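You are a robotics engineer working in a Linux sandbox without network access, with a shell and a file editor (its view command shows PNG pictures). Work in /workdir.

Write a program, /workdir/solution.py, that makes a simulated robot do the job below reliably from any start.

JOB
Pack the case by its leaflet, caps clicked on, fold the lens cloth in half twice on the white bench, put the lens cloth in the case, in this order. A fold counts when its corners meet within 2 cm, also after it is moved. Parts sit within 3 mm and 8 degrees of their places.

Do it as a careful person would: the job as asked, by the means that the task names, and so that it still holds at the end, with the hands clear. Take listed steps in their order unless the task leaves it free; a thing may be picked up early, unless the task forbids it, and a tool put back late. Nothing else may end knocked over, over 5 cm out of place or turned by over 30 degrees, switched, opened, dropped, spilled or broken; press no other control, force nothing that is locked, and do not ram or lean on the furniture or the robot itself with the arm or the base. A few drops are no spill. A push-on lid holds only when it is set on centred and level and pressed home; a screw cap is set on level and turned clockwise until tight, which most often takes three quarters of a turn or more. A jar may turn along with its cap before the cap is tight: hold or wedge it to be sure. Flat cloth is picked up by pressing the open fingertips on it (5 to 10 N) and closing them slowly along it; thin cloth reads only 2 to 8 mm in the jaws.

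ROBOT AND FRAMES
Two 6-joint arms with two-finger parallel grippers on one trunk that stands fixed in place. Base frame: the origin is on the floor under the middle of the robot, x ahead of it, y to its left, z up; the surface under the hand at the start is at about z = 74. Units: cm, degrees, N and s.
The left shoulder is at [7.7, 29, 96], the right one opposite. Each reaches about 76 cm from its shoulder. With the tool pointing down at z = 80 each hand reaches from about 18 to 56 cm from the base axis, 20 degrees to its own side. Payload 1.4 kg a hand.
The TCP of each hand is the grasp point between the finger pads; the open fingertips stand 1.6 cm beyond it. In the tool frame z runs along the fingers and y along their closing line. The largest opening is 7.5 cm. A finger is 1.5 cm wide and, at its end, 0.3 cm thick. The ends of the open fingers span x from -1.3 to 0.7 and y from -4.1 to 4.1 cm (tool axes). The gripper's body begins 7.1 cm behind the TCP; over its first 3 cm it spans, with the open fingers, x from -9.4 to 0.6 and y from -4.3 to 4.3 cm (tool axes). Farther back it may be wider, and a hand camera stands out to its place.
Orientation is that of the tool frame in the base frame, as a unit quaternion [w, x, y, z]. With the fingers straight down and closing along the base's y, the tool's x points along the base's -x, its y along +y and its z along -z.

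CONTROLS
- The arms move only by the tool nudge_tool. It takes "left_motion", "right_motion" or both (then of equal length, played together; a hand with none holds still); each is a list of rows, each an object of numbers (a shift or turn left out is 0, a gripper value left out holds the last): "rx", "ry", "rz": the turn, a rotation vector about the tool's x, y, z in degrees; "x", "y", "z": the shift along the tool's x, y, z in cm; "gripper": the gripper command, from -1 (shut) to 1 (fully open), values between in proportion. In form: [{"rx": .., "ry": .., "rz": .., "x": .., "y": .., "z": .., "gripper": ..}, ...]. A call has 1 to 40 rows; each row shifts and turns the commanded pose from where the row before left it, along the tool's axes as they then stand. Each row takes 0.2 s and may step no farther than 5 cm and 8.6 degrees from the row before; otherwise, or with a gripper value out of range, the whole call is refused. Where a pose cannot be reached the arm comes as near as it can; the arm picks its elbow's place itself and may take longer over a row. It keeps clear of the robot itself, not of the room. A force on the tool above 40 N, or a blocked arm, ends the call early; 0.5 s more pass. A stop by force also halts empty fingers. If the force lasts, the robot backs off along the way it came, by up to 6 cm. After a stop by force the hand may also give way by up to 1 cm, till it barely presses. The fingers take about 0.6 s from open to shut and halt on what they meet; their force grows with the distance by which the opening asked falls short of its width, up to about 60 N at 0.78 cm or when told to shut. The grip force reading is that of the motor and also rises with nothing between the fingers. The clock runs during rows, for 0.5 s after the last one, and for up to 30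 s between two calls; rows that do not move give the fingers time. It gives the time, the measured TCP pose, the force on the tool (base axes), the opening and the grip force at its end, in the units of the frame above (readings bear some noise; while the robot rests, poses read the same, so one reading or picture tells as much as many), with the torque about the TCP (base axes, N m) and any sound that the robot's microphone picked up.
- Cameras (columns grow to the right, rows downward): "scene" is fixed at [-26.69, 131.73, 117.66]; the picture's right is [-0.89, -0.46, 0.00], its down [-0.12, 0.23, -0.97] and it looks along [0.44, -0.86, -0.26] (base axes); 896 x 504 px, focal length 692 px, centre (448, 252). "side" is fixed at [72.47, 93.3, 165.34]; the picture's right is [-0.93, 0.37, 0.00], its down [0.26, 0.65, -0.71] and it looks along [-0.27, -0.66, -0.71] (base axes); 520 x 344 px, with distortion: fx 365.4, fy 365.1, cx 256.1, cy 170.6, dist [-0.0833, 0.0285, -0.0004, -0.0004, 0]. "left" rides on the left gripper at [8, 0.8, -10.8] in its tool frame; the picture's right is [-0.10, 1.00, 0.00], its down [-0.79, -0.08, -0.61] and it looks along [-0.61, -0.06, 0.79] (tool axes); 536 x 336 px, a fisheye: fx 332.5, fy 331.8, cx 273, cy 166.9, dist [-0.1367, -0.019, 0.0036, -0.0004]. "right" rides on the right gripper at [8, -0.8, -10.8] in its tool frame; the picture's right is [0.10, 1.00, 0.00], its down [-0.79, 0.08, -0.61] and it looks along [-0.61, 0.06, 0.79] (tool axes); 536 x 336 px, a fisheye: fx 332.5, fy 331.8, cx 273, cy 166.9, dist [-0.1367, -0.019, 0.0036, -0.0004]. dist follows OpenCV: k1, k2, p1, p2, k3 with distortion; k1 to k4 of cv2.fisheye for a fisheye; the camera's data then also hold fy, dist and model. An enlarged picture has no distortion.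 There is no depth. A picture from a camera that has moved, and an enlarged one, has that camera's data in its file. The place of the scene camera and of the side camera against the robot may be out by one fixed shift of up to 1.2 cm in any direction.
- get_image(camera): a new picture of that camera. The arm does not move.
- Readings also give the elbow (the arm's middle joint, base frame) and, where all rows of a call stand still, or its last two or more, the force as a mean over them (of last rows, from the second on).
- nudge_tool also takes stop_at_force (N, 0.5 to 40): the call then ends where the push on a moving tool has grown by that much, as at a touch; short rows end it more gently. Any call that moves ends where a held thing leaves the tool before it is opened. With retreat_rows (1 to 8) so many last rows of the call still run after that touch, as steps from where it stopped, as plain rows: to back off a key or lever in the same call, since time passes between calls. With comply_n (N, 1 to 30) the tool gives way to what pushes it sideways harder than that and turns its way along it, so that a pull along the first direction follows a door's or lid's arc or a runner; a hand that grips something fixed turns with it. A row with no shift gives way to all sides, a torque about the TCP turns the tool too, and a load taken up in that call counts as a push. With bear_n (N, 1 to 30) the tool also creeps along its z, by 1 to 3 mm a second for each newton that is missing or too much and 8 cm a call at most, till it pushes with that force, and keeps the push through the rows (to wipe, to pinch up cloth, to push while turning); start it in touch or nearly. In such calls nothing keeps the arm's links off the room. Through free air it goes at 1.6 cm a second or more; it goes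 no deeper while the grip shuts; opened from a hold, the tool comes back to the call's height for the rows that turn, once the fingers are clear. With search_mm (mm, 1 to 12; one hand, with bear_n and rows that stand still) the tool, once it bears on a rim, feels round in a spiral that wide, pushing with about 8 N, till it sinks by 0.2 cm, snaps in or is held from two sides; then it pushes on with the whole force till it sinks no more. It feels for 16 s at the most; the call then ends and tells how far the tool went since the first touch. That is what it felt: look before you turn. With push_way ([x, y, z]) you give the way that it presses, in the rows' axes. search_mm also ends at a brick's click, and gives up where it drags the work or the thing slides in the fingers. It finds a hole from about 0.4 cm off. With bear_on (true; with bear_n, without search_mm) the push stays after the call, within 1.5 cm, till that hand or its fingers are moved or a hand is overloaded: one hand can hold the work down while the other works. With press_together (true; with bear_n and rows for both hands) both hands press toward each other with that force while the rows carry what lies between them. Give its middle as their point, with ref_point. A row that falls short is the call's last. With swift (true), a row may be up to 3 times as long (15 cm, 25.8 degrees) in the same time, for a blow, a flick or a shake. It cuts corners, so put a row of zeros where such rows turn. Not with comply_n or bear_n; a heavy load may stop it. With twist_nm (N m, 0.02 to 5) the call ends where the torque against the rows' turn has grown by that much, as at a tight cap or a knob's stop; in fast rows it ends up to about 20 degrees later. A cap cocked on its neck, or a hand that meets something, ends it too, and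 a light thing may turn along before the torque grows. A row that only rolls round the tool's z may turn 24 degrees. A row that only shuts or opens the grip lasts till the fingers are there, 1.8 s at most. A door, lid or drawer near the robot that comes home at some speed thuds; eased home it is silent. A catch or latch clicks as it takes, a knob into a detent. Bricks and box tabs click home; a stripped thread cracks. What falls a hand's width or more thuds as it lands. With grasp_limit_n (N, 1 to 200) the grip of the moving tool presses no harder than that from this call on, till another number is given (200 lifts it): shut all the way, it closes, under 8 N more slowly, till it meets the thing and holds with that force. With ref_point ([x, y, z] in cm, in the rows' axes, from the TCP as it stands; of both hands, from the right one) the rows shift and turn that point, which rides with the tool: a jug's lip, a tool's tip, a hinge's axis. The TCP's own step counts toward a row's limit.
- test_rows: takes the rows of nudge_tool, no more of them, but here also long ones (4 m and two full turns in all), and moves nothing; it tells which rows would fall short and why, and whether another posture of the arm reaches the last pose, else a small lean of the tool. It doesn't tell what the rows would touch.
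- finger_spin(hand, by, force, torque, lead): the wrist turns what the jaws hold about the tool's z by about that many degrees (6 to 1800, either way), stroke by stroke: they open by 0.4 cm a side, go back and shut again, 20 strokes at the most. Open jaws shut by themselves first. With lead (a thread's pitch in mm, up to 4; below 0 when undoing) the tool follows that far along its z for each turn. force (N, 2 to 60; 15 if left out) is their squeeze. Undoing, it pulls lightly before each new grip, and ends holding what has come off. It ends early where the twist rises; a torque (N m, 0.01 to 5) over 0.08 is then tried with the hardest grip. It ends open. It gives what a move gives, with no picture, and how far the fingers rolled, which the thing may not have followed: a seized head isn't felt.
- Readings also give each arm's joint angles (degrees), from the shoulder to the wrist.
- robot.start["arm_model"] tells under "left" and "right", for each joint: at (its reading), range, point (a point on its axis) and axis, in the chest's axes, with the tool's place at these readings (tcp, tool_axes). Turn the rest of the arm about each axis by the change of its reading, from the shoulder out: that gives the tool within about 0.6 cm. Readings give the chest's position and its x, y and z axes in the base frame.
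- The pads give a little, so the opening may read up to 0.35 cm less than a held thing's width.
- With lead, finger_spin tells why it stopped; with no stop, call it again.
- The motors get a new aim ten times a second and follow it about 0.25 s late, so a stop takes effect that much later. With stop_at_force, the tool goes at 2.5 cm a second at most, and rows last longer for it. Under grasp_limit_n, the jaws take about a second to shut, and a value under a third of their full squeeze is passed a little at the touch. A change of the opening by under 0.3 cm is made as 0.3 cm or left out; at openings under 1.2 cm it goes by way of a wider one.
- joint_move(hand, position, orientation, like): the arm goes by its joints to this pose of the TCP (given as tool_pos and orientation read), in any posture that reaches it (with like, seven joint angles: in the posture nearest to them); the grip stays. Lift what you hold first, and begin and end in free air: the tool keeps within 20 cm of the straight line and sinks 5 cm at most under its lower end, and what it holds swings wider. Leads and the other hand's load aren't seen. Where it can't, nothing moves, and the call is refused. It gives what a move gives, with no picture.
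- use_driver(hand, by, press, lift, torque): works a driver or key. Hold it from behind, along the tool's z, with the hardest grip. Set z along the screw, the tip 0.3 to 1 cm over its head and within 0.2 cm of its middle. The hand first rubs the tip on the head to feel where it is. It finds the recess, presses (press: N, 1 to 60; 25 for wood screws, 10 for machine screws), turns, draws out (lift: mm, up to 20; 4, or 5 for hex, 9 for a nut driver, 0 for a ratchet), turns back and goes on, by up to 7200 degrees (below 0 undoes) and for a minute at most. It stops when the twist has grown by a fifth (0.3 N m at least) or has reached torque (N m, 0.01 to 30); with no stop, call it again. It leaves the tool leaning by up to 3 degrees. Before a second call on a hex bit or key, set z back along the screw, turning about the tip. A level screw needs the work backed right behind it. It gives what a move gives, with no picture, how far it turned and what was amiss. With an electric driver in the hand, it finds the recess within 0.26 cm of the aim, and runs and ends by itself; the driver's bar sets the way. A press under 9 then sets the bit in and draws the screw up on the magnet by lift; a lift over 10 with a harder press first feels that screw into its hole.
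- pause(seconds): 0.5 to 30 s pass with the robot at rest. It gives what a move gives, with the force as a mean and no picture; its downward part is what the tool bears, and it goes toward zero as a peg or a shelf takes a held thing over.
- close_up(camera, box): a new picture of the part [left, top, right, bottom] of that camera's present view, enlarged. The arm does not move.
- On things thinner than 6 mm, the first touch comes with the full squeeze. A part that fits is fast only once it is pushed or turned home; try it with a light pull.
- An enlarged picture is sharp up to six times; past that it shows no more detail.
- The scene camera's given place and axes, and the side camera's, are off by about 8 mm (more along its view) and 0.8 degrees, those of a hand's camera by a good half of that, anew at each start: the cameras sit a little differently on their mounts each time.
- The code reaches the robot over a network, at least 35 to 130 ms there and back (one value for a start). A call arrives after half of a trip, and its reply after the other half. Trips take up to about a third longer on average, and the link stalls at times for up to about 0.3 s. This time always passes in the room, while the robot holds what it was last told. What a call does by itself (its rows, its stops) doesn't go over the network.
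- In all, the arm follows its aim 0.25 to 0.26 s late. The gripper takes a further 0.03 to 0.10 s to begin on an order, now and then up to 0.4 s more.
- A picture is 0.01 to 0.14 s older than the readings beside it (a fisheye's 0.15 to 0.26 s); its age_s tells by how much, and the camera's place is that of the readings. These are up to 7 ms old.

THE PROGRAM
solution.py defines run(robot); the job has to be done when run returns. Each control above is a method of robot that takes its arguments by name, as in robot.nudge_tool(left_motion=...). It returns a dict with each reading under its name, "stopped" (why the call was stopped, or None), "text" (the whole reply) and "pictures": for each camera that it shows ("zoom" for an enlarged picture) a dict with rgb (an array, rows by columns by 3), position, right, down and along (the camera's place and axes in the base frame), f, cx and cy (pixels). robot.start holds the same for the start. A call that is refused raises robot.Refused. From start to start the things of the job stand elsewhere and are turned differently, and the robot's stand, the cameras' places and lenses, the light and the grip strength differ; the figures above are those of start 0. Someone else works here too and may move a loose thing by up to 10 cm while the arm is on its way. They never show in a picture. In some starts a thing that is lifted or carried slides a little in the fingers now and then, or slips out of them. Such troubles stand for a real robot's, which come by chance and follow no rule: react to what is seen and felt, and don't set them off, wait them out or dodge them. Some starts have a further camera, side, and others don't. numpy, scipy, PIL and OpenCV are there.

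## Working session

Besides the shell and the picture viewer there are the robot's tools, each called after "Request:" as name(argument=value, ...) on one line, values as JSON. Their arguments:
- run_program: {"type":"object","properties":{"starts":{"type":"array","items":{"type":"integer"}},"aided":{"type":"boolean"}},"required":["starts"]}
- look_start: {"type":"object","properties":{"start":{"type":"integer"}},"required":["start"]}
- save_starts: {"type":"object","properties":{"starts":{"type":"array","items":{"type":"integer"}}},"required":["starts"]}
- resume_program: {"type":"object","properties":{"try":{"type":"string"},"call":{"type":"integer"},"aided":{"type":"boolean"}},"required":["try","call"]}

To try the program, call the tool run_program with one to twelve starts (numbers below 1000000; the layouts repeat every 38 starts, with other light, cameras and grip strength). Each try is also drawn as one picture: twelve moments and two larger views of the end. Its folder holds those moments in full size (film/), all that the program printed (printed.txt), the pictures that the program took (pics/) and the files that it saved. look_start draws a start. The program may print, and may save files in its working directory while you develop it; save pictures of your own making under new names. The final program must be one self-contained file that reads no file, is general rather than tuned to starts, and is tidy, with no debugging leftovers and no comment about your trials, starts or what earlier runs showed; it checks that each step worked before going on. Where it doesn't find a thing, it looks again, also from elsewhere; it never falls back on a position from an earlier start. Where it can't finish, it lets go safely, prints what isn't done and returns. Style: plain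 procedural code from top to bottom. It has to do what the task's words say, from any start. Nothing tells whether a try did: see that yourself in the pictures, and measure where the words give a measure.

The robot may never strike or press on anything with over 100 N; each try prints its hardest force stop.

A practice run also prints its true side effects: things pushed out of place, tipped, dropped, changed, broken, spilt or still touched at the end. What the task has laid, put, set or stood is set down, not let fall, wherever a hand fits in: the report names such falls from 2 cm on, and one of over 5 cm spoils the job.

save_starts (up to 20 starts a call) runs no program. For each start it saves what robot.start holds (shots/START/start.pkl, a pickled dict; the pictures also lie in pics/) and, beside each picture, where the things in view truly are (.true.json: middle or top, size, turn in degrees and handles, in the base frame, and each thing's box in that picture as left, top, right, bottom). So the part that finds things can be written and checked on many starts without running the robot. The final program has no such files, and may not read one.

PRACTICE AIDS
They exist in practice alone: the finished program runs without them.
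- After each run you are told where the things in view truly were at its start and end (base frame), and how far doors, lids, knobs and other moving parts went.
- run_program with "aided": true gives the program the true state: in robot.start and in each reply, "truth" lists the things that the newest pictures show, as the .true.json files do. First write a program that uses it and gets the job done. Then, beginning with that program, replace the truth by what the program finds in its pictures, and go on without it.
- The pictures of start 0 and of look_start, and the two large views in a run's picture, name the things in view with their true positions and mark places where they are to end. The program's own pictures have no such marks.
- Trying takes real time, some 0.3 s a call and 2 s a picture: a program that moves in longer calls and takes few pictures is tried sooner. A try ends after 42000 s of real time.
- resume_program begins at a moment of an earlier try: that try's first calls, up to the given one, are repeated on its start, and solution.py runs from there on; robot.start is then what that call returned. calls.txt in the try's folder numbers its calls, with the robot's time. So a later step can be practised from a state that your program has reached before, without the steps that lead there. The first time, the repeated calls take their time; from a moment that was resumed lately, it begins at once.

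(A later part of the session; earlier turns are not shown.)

Request:
run_program(starts=[4485,4488,4491,4494,4497,4500,4503,4506,4509,4512,4515,4518])

```text
start 4485: the program ran to its end; ended at 1082 s after 739 calls; force stops 0; side effects: none; picture: runs/126_start4485/film.png
truly, at the start (base frame, cm): polish tin middle [42.4, -23.5, 75.6], turned -41.0 degrees; eye loupe middle [42.0, -5.8, 75.8], turned 174.0 degrees; lens brush middle [38.9, 3.1, 77.8], turned -133.0 degrees; dust blower middle [56.3, -32.5, 78.6], turned 122.0 degrees; swab tube middle [37.0, 11.0, 77.5], turned -70.0 degrees; lens cleaner middle [44.4, 10.0, 78.1], turned 159.0 degrees; cleaner cap middle [44.2, 3.6, 75.3], turned 179.0 degrees; swab cap middle [35.8, -3.3, 74.7], turned -80.0 degrees; polish cap middle [31.0, -17.1, 74.6], turned -64.0 degrees; lens cloth middle [51.8, 36.0, 74.0], its own corners [[31.9, 41.9, 74.1], [45.4, 17.2, 74.1], [70.5, 30.3, 74.1], [57.1, 55.0, 74.1]], 100% lying open; white bench top [64.0, 8.5, 74.0], turned -90.0 degrees; case top [58.0, -15.9, 74.5], turned -90.0 degrees; blue case middle [58.0, -9.5, 75.2], turned -90.0 degrees
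truly, at the end (base frame, cm): polish tin middle [51.9, 3.2, 76.1], turned -3.0 degrees; eye loupe middle [51.8, -3.0, 76.3], turned -176.0 degrees; lens brush middle [58.0, 3.1, 78.3], turned -162.0 degrees; dust blower middle [58.0, -3.1, 79.1], turned 150.0 degrees; swab tube middle [64.2, 3.0, 77.9], turned -41.0 degrees; lens cleaner middle [64.3, -3.1, 78.6], turned 130.0 degrees; cleaner cap middle [64.3, -3.1, 82.0], turned 159.0 degrees; swab cap middle [64.2, 3.0, 81.2], turned -38.0 degrees; polish cap middle [51.9, 3.2, 77.5], turned -33.0 degrees; lens cloth middle [58.2, -15.2, 75.1], its own corners [[50.5, -21.4, 74.7], [50.2, -20.0, 75.6], [51.5, -20.5, 75.6], [51.2, -21.0, 74.6]], 25% lying open; white bench top [64.0, 8.5, 74.0], turned -90.0 degrees; case top [58.0, -15.9, 74.5], turned -90.0 degrees

start 4488: the program ran to its end; ended at 892 s after 643 calls; force stops 0; side effects: none; picture: runs/126_start4488/film.png
truly, at the start (base frame, cm): polish tin middle [31.2, -34.3, 75.6], turned -82.0 degrees; eye loupe middle [37.9, -22.4, 75.8], turned -93.0 degrees; lens brush middle [37.7, -28.2, 77.8], turned 51.0 degrees; dust blower middle [34.0, -43.2, 78.6], turned 106.0 degrees; swab tube middle [38.0, -8.8, 77.5], turned -84.0 degrees; lens cleaner middle [29.7, -26.4, 78.1], turned -116.0 degrees; cleaner cap middle [36.3, -3.0, 75.3], turned 171.0 degrees; swab cap middle [28.4, -4.0, 74.7], turned -64.0 degrees; polish cap middle [29.4, -19.3, 74.6], turned -78.0 degrees; lens cloth middle [47.6, 25.7, 74.0], its own corners [[33.2, 40.5, 74.1], [32.8, 12.4, 74.1], [61.1, 11.4, 74.1], [61.6, 39.5, 74.1]], 100% lying open; white bench top [59.0, -1.5, 74.0], turned -90.0 degrees; case top [53.0, -25.9, 74.5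], turned -90.0 degrees; blue case middle [53.0, -19.5, 75.2], turned -90.0 degrees
truly, at the end (base frame, cm): polish tin middle [46.8, -6.8, 76.1], turned 18.0 degrees; eye loupe middle [46.8, -13.0, 76.3], turned -93.0 degrees; lens brush middle [53.1, -6.9, 78.3], turned 80.0 degrees; dust blower middle [53.0, -13.1, 79.1], turned 155.0 degrees; swab tube middle [59.3, -6.9, 77.9], turned -105.0 degrees; lens cleaner middle [59.2, -13.1, 78.6], turned -169.0 degrees; cleaner cap middle [59.2, -13.1, 82.0], turned 151.0 degrees; swab cap middle [59.3, -6.9, 81.2], turned -123.0 degrees; polish cap middle [46.8, -6.8, 77.5], turned -119.0 degrees; lens cloth middle [53.0, -25.5, 75.1], its own corners [[45.6, -31.5, 74.7], [45.6, -31.6, 75.5], [46.6, -32.0, 75.8], [45.9, -30.9, 74.6]], 26% lying open; white bench top [59.0, -1.5, 74.0], turned -90.0 degrees; case top [53.0, -25.9, 74.5], turned -90.0 degrees; lamp hood middle [47.5, 78.0, 76.8], turned -90.0 degrees

start 4491: the program ran to its end; ended at 684 s after 403 calls; force stops 0; side effects: none; picture: runs/126_start4491/film.png
truly, at the start (base frame, cm): polish tin middle [43.4, -37.6, 75.6], turned 42.0 degrees; eye loupe middle [34.4, -46.5, 75.8], turned 152.0 degrees; lens brush middle [44.0, -51.9, 77.8], turned -9.0 degrees; dust blower middle [35.2, -36.9, 78.6], turned -162.0 degrees; swab tube middle [35.6, -5.1, 77.5], turned -11.0 degrees; lens cleaner middle [41.9, -13.5, 78.1], turned -81.0 degrees; cleaner cap middle [32.6, -11.4, 75.3], turned 15.0 degrees; swab cap middle [36.3, -22.2, 74.7], turned -86.0 degrees; polish cap middle [42.9, -28.5, 74.6], turned -90.0 degrees; lens cloth middle [51.3, 12.5, 74.0], its own corners [[39.1, 29.1, 74.1], [34.8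, 1.3, 74.1], [62.7, -3.5, 74.1], [67.0, 24.3, 74.1]], 100% lying open; white bench top [64.0, -11.5, 74.0], turned -90.0 degrees; case top [58.0, -35.9, 74.5], turned -90.0 degrees; blue case middle [58.0, -29.5, 75.2], turned -90.0 degrees
truly, at the end (base frame, cm): polish tin middle [51.8, -16.8, 76.1], turned 102.0 degrees; eye loupe middle [51.9, -23.0, 76.3], turned -138.0 degrees; lens brush middle [58.0, -16.9, 78.3], turned 30.0 degrees; dust blower middle [58.0, -23.0, 79.1], turned -141.0 degrees; swab tube middle [64.3, -16.9, 77.9], turned -42.0 degrees; lens cleaner middle [64.2, -23.2, 78.6], turned -92.0 degrees; cleaner cap middle [32.6, -11.4, 75.3], turned 15.0 degrees; swab cap middle [36.3, -22.2, 74.7], turned -86.0 degrees; polish cap middle [42.9, -28.5, 74.6], turned -90.0 degrees; lens cloth middle [51.3, 12.5, 74.0], its own corners [[39.1, 29.1, 74.1], [34.8, 1.3, 74.1], [62.7, -3.5, 74.1], [67.0, 24.3, 74.1]], 100% lying open; white bench top [64.0, -11.5, 74.0], turned -90.0 degrees; case top [58.0, -35.9, 74.5], turned -90.0 degrees
Not done: packing the case, folding the cloth, putting the cloth in the case, as the tin cap does not get into its place.

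start 4494: the program ran to its end; ended at 1120 s after 759 calls; force stops 0; side effects: none; picture: runs/126_start4494/film.png
truly, at the start (base frame, cm): polish tin middle [55.2, -37.2, 75.6], turned -91.0 degrees; eye loupe middle [40.8, -20.8, 75.8], turned 139.0 degrees; lens brush middle [49.8, 3.7, 77.8], turned -177.0 degrees; dust blower middle [47.3, -28.2, 78.6], turned -171.0 degrees; swab tube middle [41.3, -34.6, 77.5], turned 176.0 degrees; lens cleaner middle [48.4, -9.7, 78.1], turned 58.0 degrees; cleaner cap middle [38.2, 10.6, 75.3], turned -22.0 degrees; swab cap middle [43.0, -0.1, 74.7], turned 6.0 degrees; polish cap middle [41.1, -10.1, 74.6], turned 26.0 degrees; lens cloth middle [61.3, 31.5, 74.0], its own corners [[45.8, 45.1, 74.1], [47.6, 17.1, 74.1], [75.9, 18.3, 74.4], [74.2, 46.4, 74.1]], 100% lying open; white bench top [69.0, 8.5, 74.0], turned -90.0 degrees; case top [63.0, -15.9, 74.5], turned -90.0 degrees; blue case middle [63.0, -9.5, 75.2], turned -90.0 degrees
truly, at the end (base frame, cm): polish tin middle [56.9, 3.1, 76.1], turned -92.0 degrees; eye loupe middle [56.8, -3.2, 76.3], turned 159.0 degrees; lens brush middle [63.0, 3.1, 78.3], turned -167.0 degrees; dust blower middle [63.0, -3.1, 79.1], turned -142.0 degrees; swab tube middle [69.2, 3.1, 77.9], turned -123.0 degrees; lens cleaner middle [69.2, -3.1, 78.6], turned 56.0 degrees; cleaner cap middle [69.2, -3.1, 82.0], turned -53.0 degrees; swab cap middle [69.2, 3.1, 81.2], turned 25.0 degrees; polish cap middle [56.9, 3.1, 77.5], turned 36.0 degrees; lens cloth middle [63.7, -16.3, 75.0], its own corners [[57.3, -23.4, 74.7], [57.9, -23.5, 75.5], [58.2, -23.8, 75.8], [57.7, -23.3, 74.6]], 27% lying open; white bench top [69.0, 8.5,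 74.0], turned -90.0 degrees; case top [63.0, -15.9, 74.5], turned -90.0 degrees

start 4497: the program ran to its end; ended at 1008 s after 682 calls; force stops 0; side effects: none; picture: runs/126_start4497/film.png
truly, at the start (base frame, cm): polish tin middle [40.3, -28.8, 75.6], turned 18.0 degrees; eye loupe middle [42.1, 2.6, 75.8], turned 114.0 degrees; lens brush middle [36.0, 5.4, 77.8], turned -120.0 degrees; dust blower middle [34.2, -19.3, 78.6], turned 15.0 degrees; swab tube middle [43.0, -3.5, 77.5], turned 102.0 degrees; lens cleaner middle [43.9, 9.8, 78.1], turned -92.0 degrees; cleaner cap middle [30.8, 5.2, 75.3], turned 105.0 degrees; swab cap middle [33.8, -8.2, 74.7], turned 114.0 degrees; polish cap middle [40.2, -10.1, 74.6], turned 79.0 degrees; lens cloth middle [52.8, 34.3, 74.0], its own corners [[38.3, 49.0, 74.1], [38.1, 20.9, 74.1], [66.4, 20.1, 74.1], [66.7, 48.3, 74.1]], 100% lying open; white bench top [64.0, 8.5, 74.0], turned -90.0 degrees; case top [58.0, -15.9, 74.5], turned -90.0 degrees; blue case middle [58.0, -9.5, 75.2], turned -90.0 degrees
truly, at the end (base frame, cm): polish tin middle [51.8, 3.1, 76.1], turned 57.0 degrees; eye loupe middle [51.8, -3.2, 76.3], turned 74.0 degrees; lens brush middle [57.9, 3.0, 78.3], turned -129.0 degrees; dust blower middle [58.0, -3.1, 79.1], turned 15.0 degrees; swab tube middle [64.2, 3.1, 77.9], turned 122.0 degrees; lens cleaner middle [64.2, -3.1, 78.6], turned -113.0 degrees; cleaner cap middle [64.2, -3.1, 82.0], turned 65.0 degrees; swab cap middle [64.2, 3.1, 81.2], turned -166.0 degrees; polish cap middle [51.8, 3.1, 77.5], turned 96.0 degrees; lens cloth middle [59.2, -15.8, 75.0], its own corners [[51.7, -23.5, 74.7], [53.2, -22.6, 75.9], [56.6, -23.1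, 74.6], [52.5, -22.7, 74.6]], 26% lying open; white bench top [64.0, 8.5, 74.0], turned -90.0 degrees; case top [58.0, -15.9, 74.5], turned -90.0 degrees

start 4500: the program ran to its end; ended at 1019 s after 688 calls; force stops 0; side effects: none; picture: runs/126_start4500/film.png
truly, at the start (base frame, cm): polish tin middle [29.6, -48.2, 75.6], turned -25.0 degrees; eye loupe middle [34.9, -38.5, 75.8], turned -33.0 degrees; lens brush middle [37.1, -10.3, 77.8], turned -92.0 degrees; dust blower middle [47.9, -50.8, 78.6], turned 155.0 degrees; swab tube middle [39.2, -18.5, 77.5], turned -17.0 degrees; lens cleaner middle [38.2, -27.8, 78.1], turned 75.0 degrees; cleaner cap middle [28.9, -7.1, 75.3], turned 17.0 degrees; swab cap middle [32.0, -21.4, 74.7], turned -118.0 degrees; polish cap middle [30.3, -27.8, 74.6], turned 95.0 degrees; lens cloth middle [44.5, 19.3, 74.0], its own corners [[28.4, 32.2, 74.1], [31.5, 4.2, 74.1], [59.7, 6.9, 74.1], [56.6, 34.8, 74.1]], 100% lying open; white bench top [59.0, -6.5, 74.0], turned -90.0 degrees; case top [53.0, -30.9, 74.5], turned -90.0 degrees; blue case middle [53.0, -24.5, 75.2], turned -90.0 degrees
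truly, at the end (base frame, cm): polish tin middle [46.8, -11.8, 76.1], turned 85.0 degrees; eye loupe middle [46.8, -18.0, 76.3], turned 26.0 degrees; lens brush middle [53.0, -11.9, 78.3], turned -103.0 degrees; dust blower middle [53.0, -18.2, 79.1], turned -167.0 degrees; swab tube middle [59.2, -11.9, 77.9], turned 115.0 degrees; lens cleaner middle [59.3, -18.1, 78.6], turned 84.0 degrees; cleaner cap middle [59.3, -18.1, 82.0], turned -34.0 degrees; swab cap middle [59.2, -11.9, 81.2], turned 165.0 degrees; polish cap middle [46.8, -11.8, 77.5], turned 64.0 degrees; lens cloth middle [51.7, -30.6, 75.0], its own corners [[43.8, -35.4, 75.9], [43.9, -36.3, 75.8], [45.0, -36.5, 75.8], [44.5, -35.2, 74.6]], 26% lying open; white bench top [59.0, -6.5, 74.0], turned -90.0 degrees; case top [53.0, -30.9, 74.5], turned -90.0 degrees; lamp hood middle [47.5, 73.0, 76.8], turned -90.0 degrees; spot lens middle [37.5, 76.5, 74.5], turned -90.0 degrees

start 4503: the program ran to its end; ended at 874 s after 617 calls; force stops 0; side effects: none; picture: runs/126_start4503/film.png
truly, at the start (base frame, cm): polish tin middle [31.9, -27.5, 75.6], turned 58.0 degrees; eye loupe middle [31.9, -35.8, 75.8], turned -111.0 degrees; lens brush middle [31.7, -1.7, 77.8], turned -168.0 degrees; dust blower middle [31.6, -43.4, 78.6], turned 43.0 degrees; swab tube middle [40.3, 0.8, 77.5], turned -103.0 degrees; lens cleaner middle [34.6, -11.9, 78.1], turned 15.0 degrees; cleaner cap middle [22.6, 9.1, 75.3], turned 179.0 degrees; swab cap middle [24.7, -2.9, 74.7], turned -143.0 degrees; polish cap middle [26.4, -17.6, 74.6], turned 80.0 degrees; lens cloth middle [42.9, 20.7, 74.0], its own corners [[26.6, 33.3, 74.1], [30.2, 5.4, 74.1], [58.3, 8.5, 74.1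], [54.8, 36.4, 74.1]], 100% lying open; white bench top [54.0, -1.5, 74.0], turned -90.0 degrees; case top [48.0, -25.9, 74.5], turned -90.0 degrees; blue case middle [48.0, -19.5, 75.2], turned -90.0 degrees; leaflet middle [72.8, -18.9, 87.3], turned -83.0 degrees
truly, at the end (base frame, cm): polish tin middle [41.8, -6.8, 76.1], turned 68.0 degrees; eye loupe middle [41.8, -13.1, 76.3], turned -51.0 degrees; lens brush middle [48.0, -7.0, 78.3], turned 172.0 degrees; dust blower middle [48.1, -13.1, 79.1], turned 95.0 degrees; swab tube middle [54.2, -7.0, 77.9], turned -135.0 degrees; lens cleaner middle [54.3, -13.2, 78.6], turned 5.0 degrees; cleaner cap middle [54.3, -13.2, 82.0], turned 108.0 degrees; swab cap middle [54.2, -7.0, 81.2], turned 167.0 degrees; polish cap middle [41.8, -6.8, 77.5], turned 30.0 degrees; lens cloth middle [47.8, -26.0, 75.0], its own corners [[40.7, -32.1, 74.7], [40.1, -31.8, 75.7], [40.9, -32.3, 75.8], [41.0, -31.7, 74.6]], 26% lying open; white bench top [54.0, -1.5, 74.0], turned -90.0 degrees; case top [48.0, -25.9, 74.5], turned -90.0 degrees

start 4506: the program ran to its end; ended at 882 s after 644 calls; force stops 0; side effects: none; picture: runs/126_start4506/film.png
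truly, at the start (base frame, cm): polish tin middle [49.0, -54.1, 75.6], turned -162.0 degrees; eye loupe middle [41.5, -50.0, 75.8], turned 3.0 degrees; lens brush middle [36.5, -15.6, 77.8], turned -137.0 degrees; dust blower middle [50.1, -47.1, 78.6], turned 0.0 degrees; swab tube middle [35.7, -32.0, 77.5], turned -96.0 degrees; lens cleaner middle [36.0, -7.7, 78.1], turned 35.0 degrees; cleaner cap middle [29.1, -2.5, 75.3], turned 54.0 degrees; swab cap middle [29.4, -8.0, 74.7], turned -114.0 degrees; polish cap middle [28.9, -26.9, 74.6], turned -93.0 degrees; lens cloth middle [45.4, 16.6, 74.0], its own corners [[27.5, 27.0, 74.1], [34.8, -0.2, 74.1], [62.3, 6.6, 74.1], [55.1, 33.8, 74.1]], 100% lying open; white bench top [59.0, -6.5, 74.0], turned -90.0 degrees; case top [53.0, -30.9, 74.5], turned -90.0 degrees; blue case middle [53.0, -24.5, 75.2], turned -90.0 degrees
truly, at the end (base frame, cm): polish tin middle [46.9, -11.8, 76.1], turned -43.0 degrees; eye loupe middle [46.9, -18.0, 76.3], turned 73.0 degrees; lens brush middle [53.1, -11.9, 78.3], turned -148.0 degrees; dust blower middle [53.1, -18.1, 79.1], turned 40.0 degrees; swab tube middle [59.3, -11.9, 77.9], turned -86.0 degrees; lens cleaner middle [59.2, -18.1, 78.6], turned 4.0 degrees; cleaner cap middle [59.2, -18.1, 82.0], turned 4.0 degrees; swab cap middle [59.3, -11.9, 81.2], turned -164.0 degrees; polish cap middle [46.9, -11.8, 77.5], turned -134.0 degrees; lens cloth middle [53.5, -31.9, 75.1], its own corners [[46.5, -38.8, 74.7], [47.2, -38.7, 75.7], [47.9, -38.8, 75.8], [47.3, -38.4, 74.6]], 25% lying open; white bench top [59.0, -6.5, 74.0], turned -90.0 degrees; case top [53.0, -30.9, 74.5], turned -90.0 degrees; lamp hood middle [47.5, 73.0, 76.8], turned -90.0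 degrees; spot lens middle [37.5, 76.5, 74.5], turned -90.0 degrees

start 4509: the program ran to its end; ended at 1211 s after 852 calls; force stops 0; side effects: none; picture: runs/126_start4509/film.png
truly, at the start (base frame, cm): polish tin middle [48.0, -30.8, 75.6], turned 22.0 degrees; eye loupe middle [39.2, -31.5, 75.8], turned -87.0 degrees; lens brush middle [48.4, -6.1, 77.8], turned 24.0 degrees; dust blower middle [45.5, -22.9, 78.6], turned -13.0 degrees; swab tube middle [39.3, 3.7, 77.5], turned -109.0 degrees; lens cleaner middle [55.1, 5.4, 78.1], turned -93.0 degrees; cleaner cap middle [47.1, 1.5, 75.3], turned -70.0 degrees; swab cap middle [42.7, -4.8, 74.7], turned 127.0 degrees; polish cap middle [43.7, -14.3, 74.6], turned -85.0 degrees; lens cloth middle [56.1, 26.9, 74.0], its own corners [[38.1, 37.0, 74.1], [45.8, 9.9, 74.1], [73.2, 17.2, 74.1], [65.5, 44.2, 74.1]], 100% lying open; white bench top [69.0, 3.5, 74.0], turned -90.0 degrees; case top [63.0, -20.9, 74.5], turned -90.0 degrees; blue case middle [63.0, -14.5, 75.2], turned -90.0 degrees
truly, at the end (base frame, cm): polish tin middle [56.8, -1.8, 76.1], turned 62.0 degrees; eye loupe middle [56.8, -8.1, 76.3], turned -47.0 degrees; lens brush middle [63.0, -1.9, 78.3], turned 16.0 degrees; dust blower middle [63.0, -8.1, 79.1], turned -7.0 degrees; swab tube middle [69.2, -1.9, 77.9], turned -81.0 degrees; lens cleaner middle [69.2, -8.1, 78.6], turned -92.0 degrees; cleaner cap middle [69.2, -8.1, 82.0], turned -90.0 degrees; swab cap middle [69.2, -1.9, 81.2], turned 117.0 degrees; polish cap middle [56.8, -1.8, 77.5], turned -75.0 degrees; lens cloth middle [63.3, -20.6, 75.0], its own corners [[56.7, -27.3, 74.7], [56.1, -27.0, 75.7], [57.2, -27.1, 75.6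], [57.4, -26.7, 74.6]], 26% lying open; white bench top [69.0, 3.5, 74.0], turned -90.0 degrees; case top [63.0, -20.9, 74.5], turned -90.0 degrees

start 4512: the program ran to its end; ended at 836 s after 608 calls; force stops 0; side effects: none; picture: runs/126_start4512/film.png
truly, at the start (base frame, cm): polish tin middle [31.9, -49.0, 75.6], turned 156.0 degrees; eye loupe middle [27.2, -8.5, 75.8], turned -173.0 degrees; lens brush middle [28.0, -39.9, 77.8], turned 86.0 degrees; dust blower middle [27.3, -31.8, 78.6], turned -60.0 degrees; swab tube middle [22.6, -0.5, 77.5], turned 57.0 degrees; lens cleaner middle [34.0, -23.5, 78.1], turned -11.0 degrees; cleaner cap middle [20.8, -12.0, 75.3], turned 12.0 degrees; swab cap middle [34.5, -6.0, 74.7], turned -114.0 degrees; polish cap middle [25.0, -22.5, 74.6], turned -104.0 degrees; lens cloth middle [37.3, 14.9, 74.0], its own corners [[20.5, 26.9, 74.1], [25.1, -0.9, 74.1], [53.2, 3.3, 74.1], [48.6, 31.1, 74.1]], 100% lying open; white bench top [54.0, -6.5, 74.0], turned -90.0 degrees; case top [48.0, -30.9, 74.5], turned -90.0 degrees; blue case middle [48.0, -24.5, 75.2], turned -90.0 degrees
truly, at the end (base frame, cm): polish tin middle [41.9, -11.8, 76.1], turned -114.0 degrees; eye loupe middle [41.9, -18.1, 76.3], turned 157.0 degrees; lens brush middle [48.0, -12.0, 78.3], turned 175.0 degrees; dust blower middle [48.0, -18.0, 79.1], turned 20.0 degrees; swab tube middle [54.3, -12.0, 77.9], turned -24.0 degrees; lens cleaner middle [54.3, -18.1, 78.6], turned -14.0 degrees; cleaner cap middle [54.3, -18.1, 82.0], turned 92.0 degrees; swab cap middle [54.3, -12.0, 81.2], turned -144.0 degrees; polish cap middle [41.9, -11.8, 77.5], turned -175.0 degrees; lens cloth middle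 [47.4, -29.8, 75.1], its own corners [[39.5, -35.2, 74.7], [39.8, -34.8, 75.9], [40.4, -35.3, 76.0], [39.8, -34.9, 74.6]], 25% lying open; white bench top [54.0, -6.5, 74.0], turned -90.0 degrees; case top [48.0, -30.9, 74.5], turned -90.0 degrees; lamp hood middle [42.5, 73.0, 76.8], turned -90.0 degrees; spot lens middle [32.5, 76.5, 74.5], turned -90.0 degrees; lamp hood middle [52.5, 73.0, 76.8], turned -90.0 degrees; blue case middle [48.0, -24.5, 75.2], turned -90.0 degrees

start 4515: the program ran to its end; ended at 954 s after 675 calls; force stops 0; side effects: none; picture: runs/126_start4515/film.png
truly, at the start (base frame, cm): polish tin middle [51.3, -58.2, 75.6], turned 174.0 degrees; eye loupe middle [38.6, -42.1, 75.8], turned 130.0 degrees; lens brush middle [39.8, -29.0, 77.8], turned 91.0 degrees; dust blower middle [46.3, -45.0, 78.6], turned 27.0 degrees; swab tube middle [38.0, -14.0, 77.5], turned -73.0 degrees; lens cleaner middle [47.5, -13.6, 78.1], turned 67.0 degrees; cleaner cap middle [39.0, -5.4, 75.3], turned 16.0 degrees; swab cap middle [46.6, -23.0, 74.7], turned 4.0 degrees; polish cap middle [37.8, -34.8, 74.6], turned -165.0 degrees; lens cloth middle [61.0, 10.7, 74.0], its own corners [[45.4, 24.2, 74.1], [47.4, -3.8, 74.1], [75.7, -2.4, 74.1], [73.8, 25.7, 74.1]], 100% lying open; white bench top [69.0, -11.5, 74.0], turned -90.0 degrees; case top [63.0, -35.9, 74.5], turned -90.0 degrees; blue case middle [63.0, -29.5, 75.2], turned -90.0 degrees
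truly, at the end (base frame, cm): polish tin middle [56.9, -16.9, 76.1], turned -108.0 degrees; eye loupe middle [56.9, -23.0, 76.3], turned -171.0 degrees; lens brush middle [63.0, -16.9, 78.3], turned 100.0 degrees; dust blower middle [63.0, -23.0, 79.1], turned 56.0 degrees; swab tube middle [69.3, -16.9, 77.9], turned -117.0 degrees; lens cleaner middle [69.3, -23.1, 78.6], turned 54.0 degrees; cleaner cap middle [69.3, -23.1, 82.0], turned -25.0 degrees; swab cap middle [69.3, -16.9, 81.2], turned 2.0 degrees; polish cap middle [56.9, -16.9, 77.5], turned -116.0 degrees; lens cloth middle [63.1, -36.0, 75.1], its own corners [[57.5, -42.8, 74.6], [55.5, -42.8, 75.1], [55.9, -42.3, 75.5], [58.4, -42.7, 74.6]], 27% lying open; white bench top [69.0, -11.5, 74.0], turned -90.0 degrees; case top [63.0, -35.9, 74.5], turned -90.0 degrees; spot lens middle [47.5, 71.5, 74.5], turned -90.0 degrees; lamp hood middle [57.5, 68.0, 76.8], turned -90.0 degrees

start 4518: the program ran to its end; ended at 998 s after 658 calls; force stops 0; side effects: none; picture: runs/126_start4518/film.png
truly, at the start (base frame, cm): polish tin middle [38.5, -44.4, 75.6], turned 34.0 degrees; eye loupe middle [51.5, -50.4, 75.8], turned 106.0 degrees; lens brush middle [44.8, -8.2, 77.8], turned -150.0 degrees; dust blower middle [39.3, -31.8, 78.6], turned 4.0 degrees; swab tube middle [43.3, -17.0, 77.5], turned 13.0 degrees; lens cleaner middle [43.8, -1.0, 78.1], turned -171.0 degrees; cleaner cap middle [33.5, -2.6, 75.3], turned 9.0 degrees; swab cap middle [37.6, -13.7, 74.7], turned -79.0 degrees; polish cap middle [35.4, -21.8, 74.6], turned -101.0 degrees; lens cloth middle [55.3, 21.7, 74.0], its own corners [[41.4, 37.0, 74.1], [40.0, 8.9, 74.1], [68.3, 7.0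, 74.1], [69.7, 35.1, 74.1]], 100% lying open; white bench top [64.0, -1.5, 74.0], turned -90.0 degrees; case top [58.0, -25.9, 74.5], turned -90.0 degrees; blue case middle [58.0, -19.5, 75.2], turned -90.0 degrees
truly, at the end (base frame, cm): polish tin middle [51.8, -6.9, 76.1], turned 104.0 degrees; eye loupe middle [51.8, -13.0, 76.3], turned 167.0 degrees; lens brush middle [58.0, -7.0, 78.3], turned -160.0 degrees; dust blower middle [58.0, -13.1, 79.1], turned 23.0 degrees; swab tube middle [64.3, -6.9, 77.9], turned 11.0 degrees; lens cleaner middle [64.2, -13.2, 78.6], turned 158.0 degrees; cleaner cap middle [64.2, -13.2, 82.0], turned -30.0 degrees; swab cap middle [64.3, -6.9, 81.2], turned -109.0 degrees; polish cap middle [51.8, -6.9, 77.5], turned -82.0 degrees; lens cloth middle [59.8, -26.4, 75.0], its own corners [[53.9, -33.2, 74.7], [52.8, -32.8, 75.2], [53.1, -33.2, 75.7], [54.3, -34.5, 74.7]], 27% lying open; white bench top [64.0, -1.5, 74.0], turned -90.0 degrees; case top [58.0, -25.9, 74.5], turned -90.0 degrees
```

```bash
cd /workdir; ls runs | tail -15; ls runs/126_start4491; cat runs/126_start4491/printed.txt | tail -20; tail -40 runs/126_start4491/calls.txt | cut -c1-220
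```

```text
125_start4476
125_start4477
125_start4479
126_start4485
126_start4488
126_start4491
126_start4494
126_start4497
126_start4500
126_start4503
126_start4506
126_start4509
126_start4512
126_start4515
126_start4518
calls.txt
film
film.png
pics
printed.txt
solution.py
Not done: packing the case, folding the cloth, putting the cloth in the case, as the tin cap does not get into its place.
364 539.7 s get_image
365 546.7 s nudge_tool
366 546.8 s get_image
367 550.2 s nudge_tool
368 550.3 s get_image
369 555.4 s nudge_tool
370 555.5 s get_image
371 562.4 s nudge_tool
372 569.5 s nudge_tool
373 569.6 s get_image
374 580.6 s nudge_tool
375 585.4 s nudge_tool
376 585.5 s get_image
377 589.8 s nudge_tool
378 589.9 s get_image
379 597.1 s nudge_tool
380 601.6 s nudge_tool
381 601.7 s get_image
382 609.0 s nudge_tool
383 612.8 s nudge_tool
384 612.9 s get_image
385 621.6 s nudge_tool
386 621.7 s get_image
387 628.8 s nudge_tool
388 628.9 s get_image
389 632.4 s nudge_tool
390 632.5 s get_image
391 637.5 s nudge_tool
392 637.6 s get_image
393 644.8 s nudge_tool
394 652.6 s nudge_tool
395 652.7 s get_image
396 663.0 s nudge_tool
397 667.9 s nudge_tool
398 668.0 s get_image
399 672.5 s nudge_tool
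400 672.6 s get_image
401 679.9 s nudge_tool
402 684.4 s nudge_tool
403 684.5 s get_image
```

```bash
cd /workdir/dev; wc -l p*.py | tail -40; cat p9.py
```

```text
   505 p8_v10.py
   505 p8_v11.py
   510 p8_v12.py
   529 p8_v13.py
   532 p8_v14.py
   534 p8_v15.py
   545 p8_v16.py
   551 p8_v17.py
   559 p8_v18.py
   564 p8_v19.py
   313 p8_v2.py
   586 p8_v20.py
   566 p8_v21.py
   574 p8_v22.py
   577 p8_v23.py
   576 p8_v24.py
   588 p8_v25.py
   318 p8_v3.py
   352 p8_v4.py
   407 p8_v5.py
   441 p8_v6.py
   438 p8_v7.py
   465 p8_v8.py
   512 p8_v9.py
    66 p9.py
    17 pa.py
    13 pf.py
    16 pg.py
    13 ph.py
    10 pk.py
    12 pk2.py
    10 pl.py
     6 pn.py
    22 pr.py
    13 ps.py
    17 pv.py
    14 pv2.py
    17 pw.py
    16 pz.py
 15734 total


# ---------------------------------------------------------------- the job

def let_cloth_go():
    """Lowers what the hands hold of the cloth, lets go and gets the hands out of the way."""
    holding = [hand for hand in SIDE if opening(hand) < 1.2]
    if holding:
        follow(paths_to({hand: tool_now(hand) for hand in holding},
                        {hand: shift(z=on_map(W['floor'], fingertips(hand)) + 1.5 - fingertips(hand)[2]) @ tool_now(hand)
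                         for hand in holding}, 1))
        unpinch(holding, 4)
    back_off()
    park_both()


def fold_cloth():
    """Folds the cloth twice, looking at its outline before and after each step. Gives the packet's rectangle."""
    piece = rectangle(W['cloth']) if len(W['cloth']) else (apply(W['scene']['case'], [-8, 35, 0])[:2], 90, 40, 40)
    piece, slides = rectangle(see_cloth('left', piece)), 0
    side = (piece[2] + piece[3]) / 2
    for _ in range(10):
        try:
            if min(piece[2:]) > .75 * side:
                slides += 1
                if slides > 4 or not bring_near(piece, .8 * slides):
                    note(('stage', 'FLAT', piece))
                    piece = fold_first(piece)
            elif piece[3] > .75 * side:
                note(('stage', 'STRIP', piece))
                piece = fold_second(piece)
            elif piece[2] < .75 * side:
                note(('stage', 'PACKET', piece))
                return piece
        except Trouble:
            note(('trouble',))
            let_cloth_go()
        piece = rectangle(see_cloth('left', piece), piece[1])
    raise Trouble('the cloth does not get folded')


def run(robot):
    W.update({'robot': robot, 'reply': robot.start, 'heard': '', 'active': None, 'command': {}, 'open view': {},
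              'scene': {}, 'lost': {}, 'missed': [], 'clicked': set(), 'adrift': set(),
              'whites': {hand: [] for hand in SIDE}})
    for key, value in (('offset', np.zeros(6)), ('drift', np.zeros(3)), ('mount', np.eye(4)), ('sag', np.zeros(6)),
                       ('squeeze', 200)):
        W[key] = dict.fromkeys(SIDE, value)
    to_do = ['packing the case', 'folding the cloth', 'putting the cloth in the case']
    try:
        views = survey()
        W['front'], W['cloth'] = find_front(views), cloth_outline(views)[0]
        pack_case()
        to_do.pop(0)
        note(('stage', 'PACKED', None))
        W['floor'] = floor_map(1.5)
        packet = fold_cloth()
        to_do.pop(0)
        stow(packet, packet[1] + 135)
        to_do.pop(0)
        park(W['active'])
    except Trouble as trouble:
        note(('trouble',))
        print('Not done: %s, as %s.' % (', '.join(to_do) or 'parking the hand', trouble))
        with contextlib.suppress(Trouble):
            let_cloth_go() if 'floor' in W else back_off()
```

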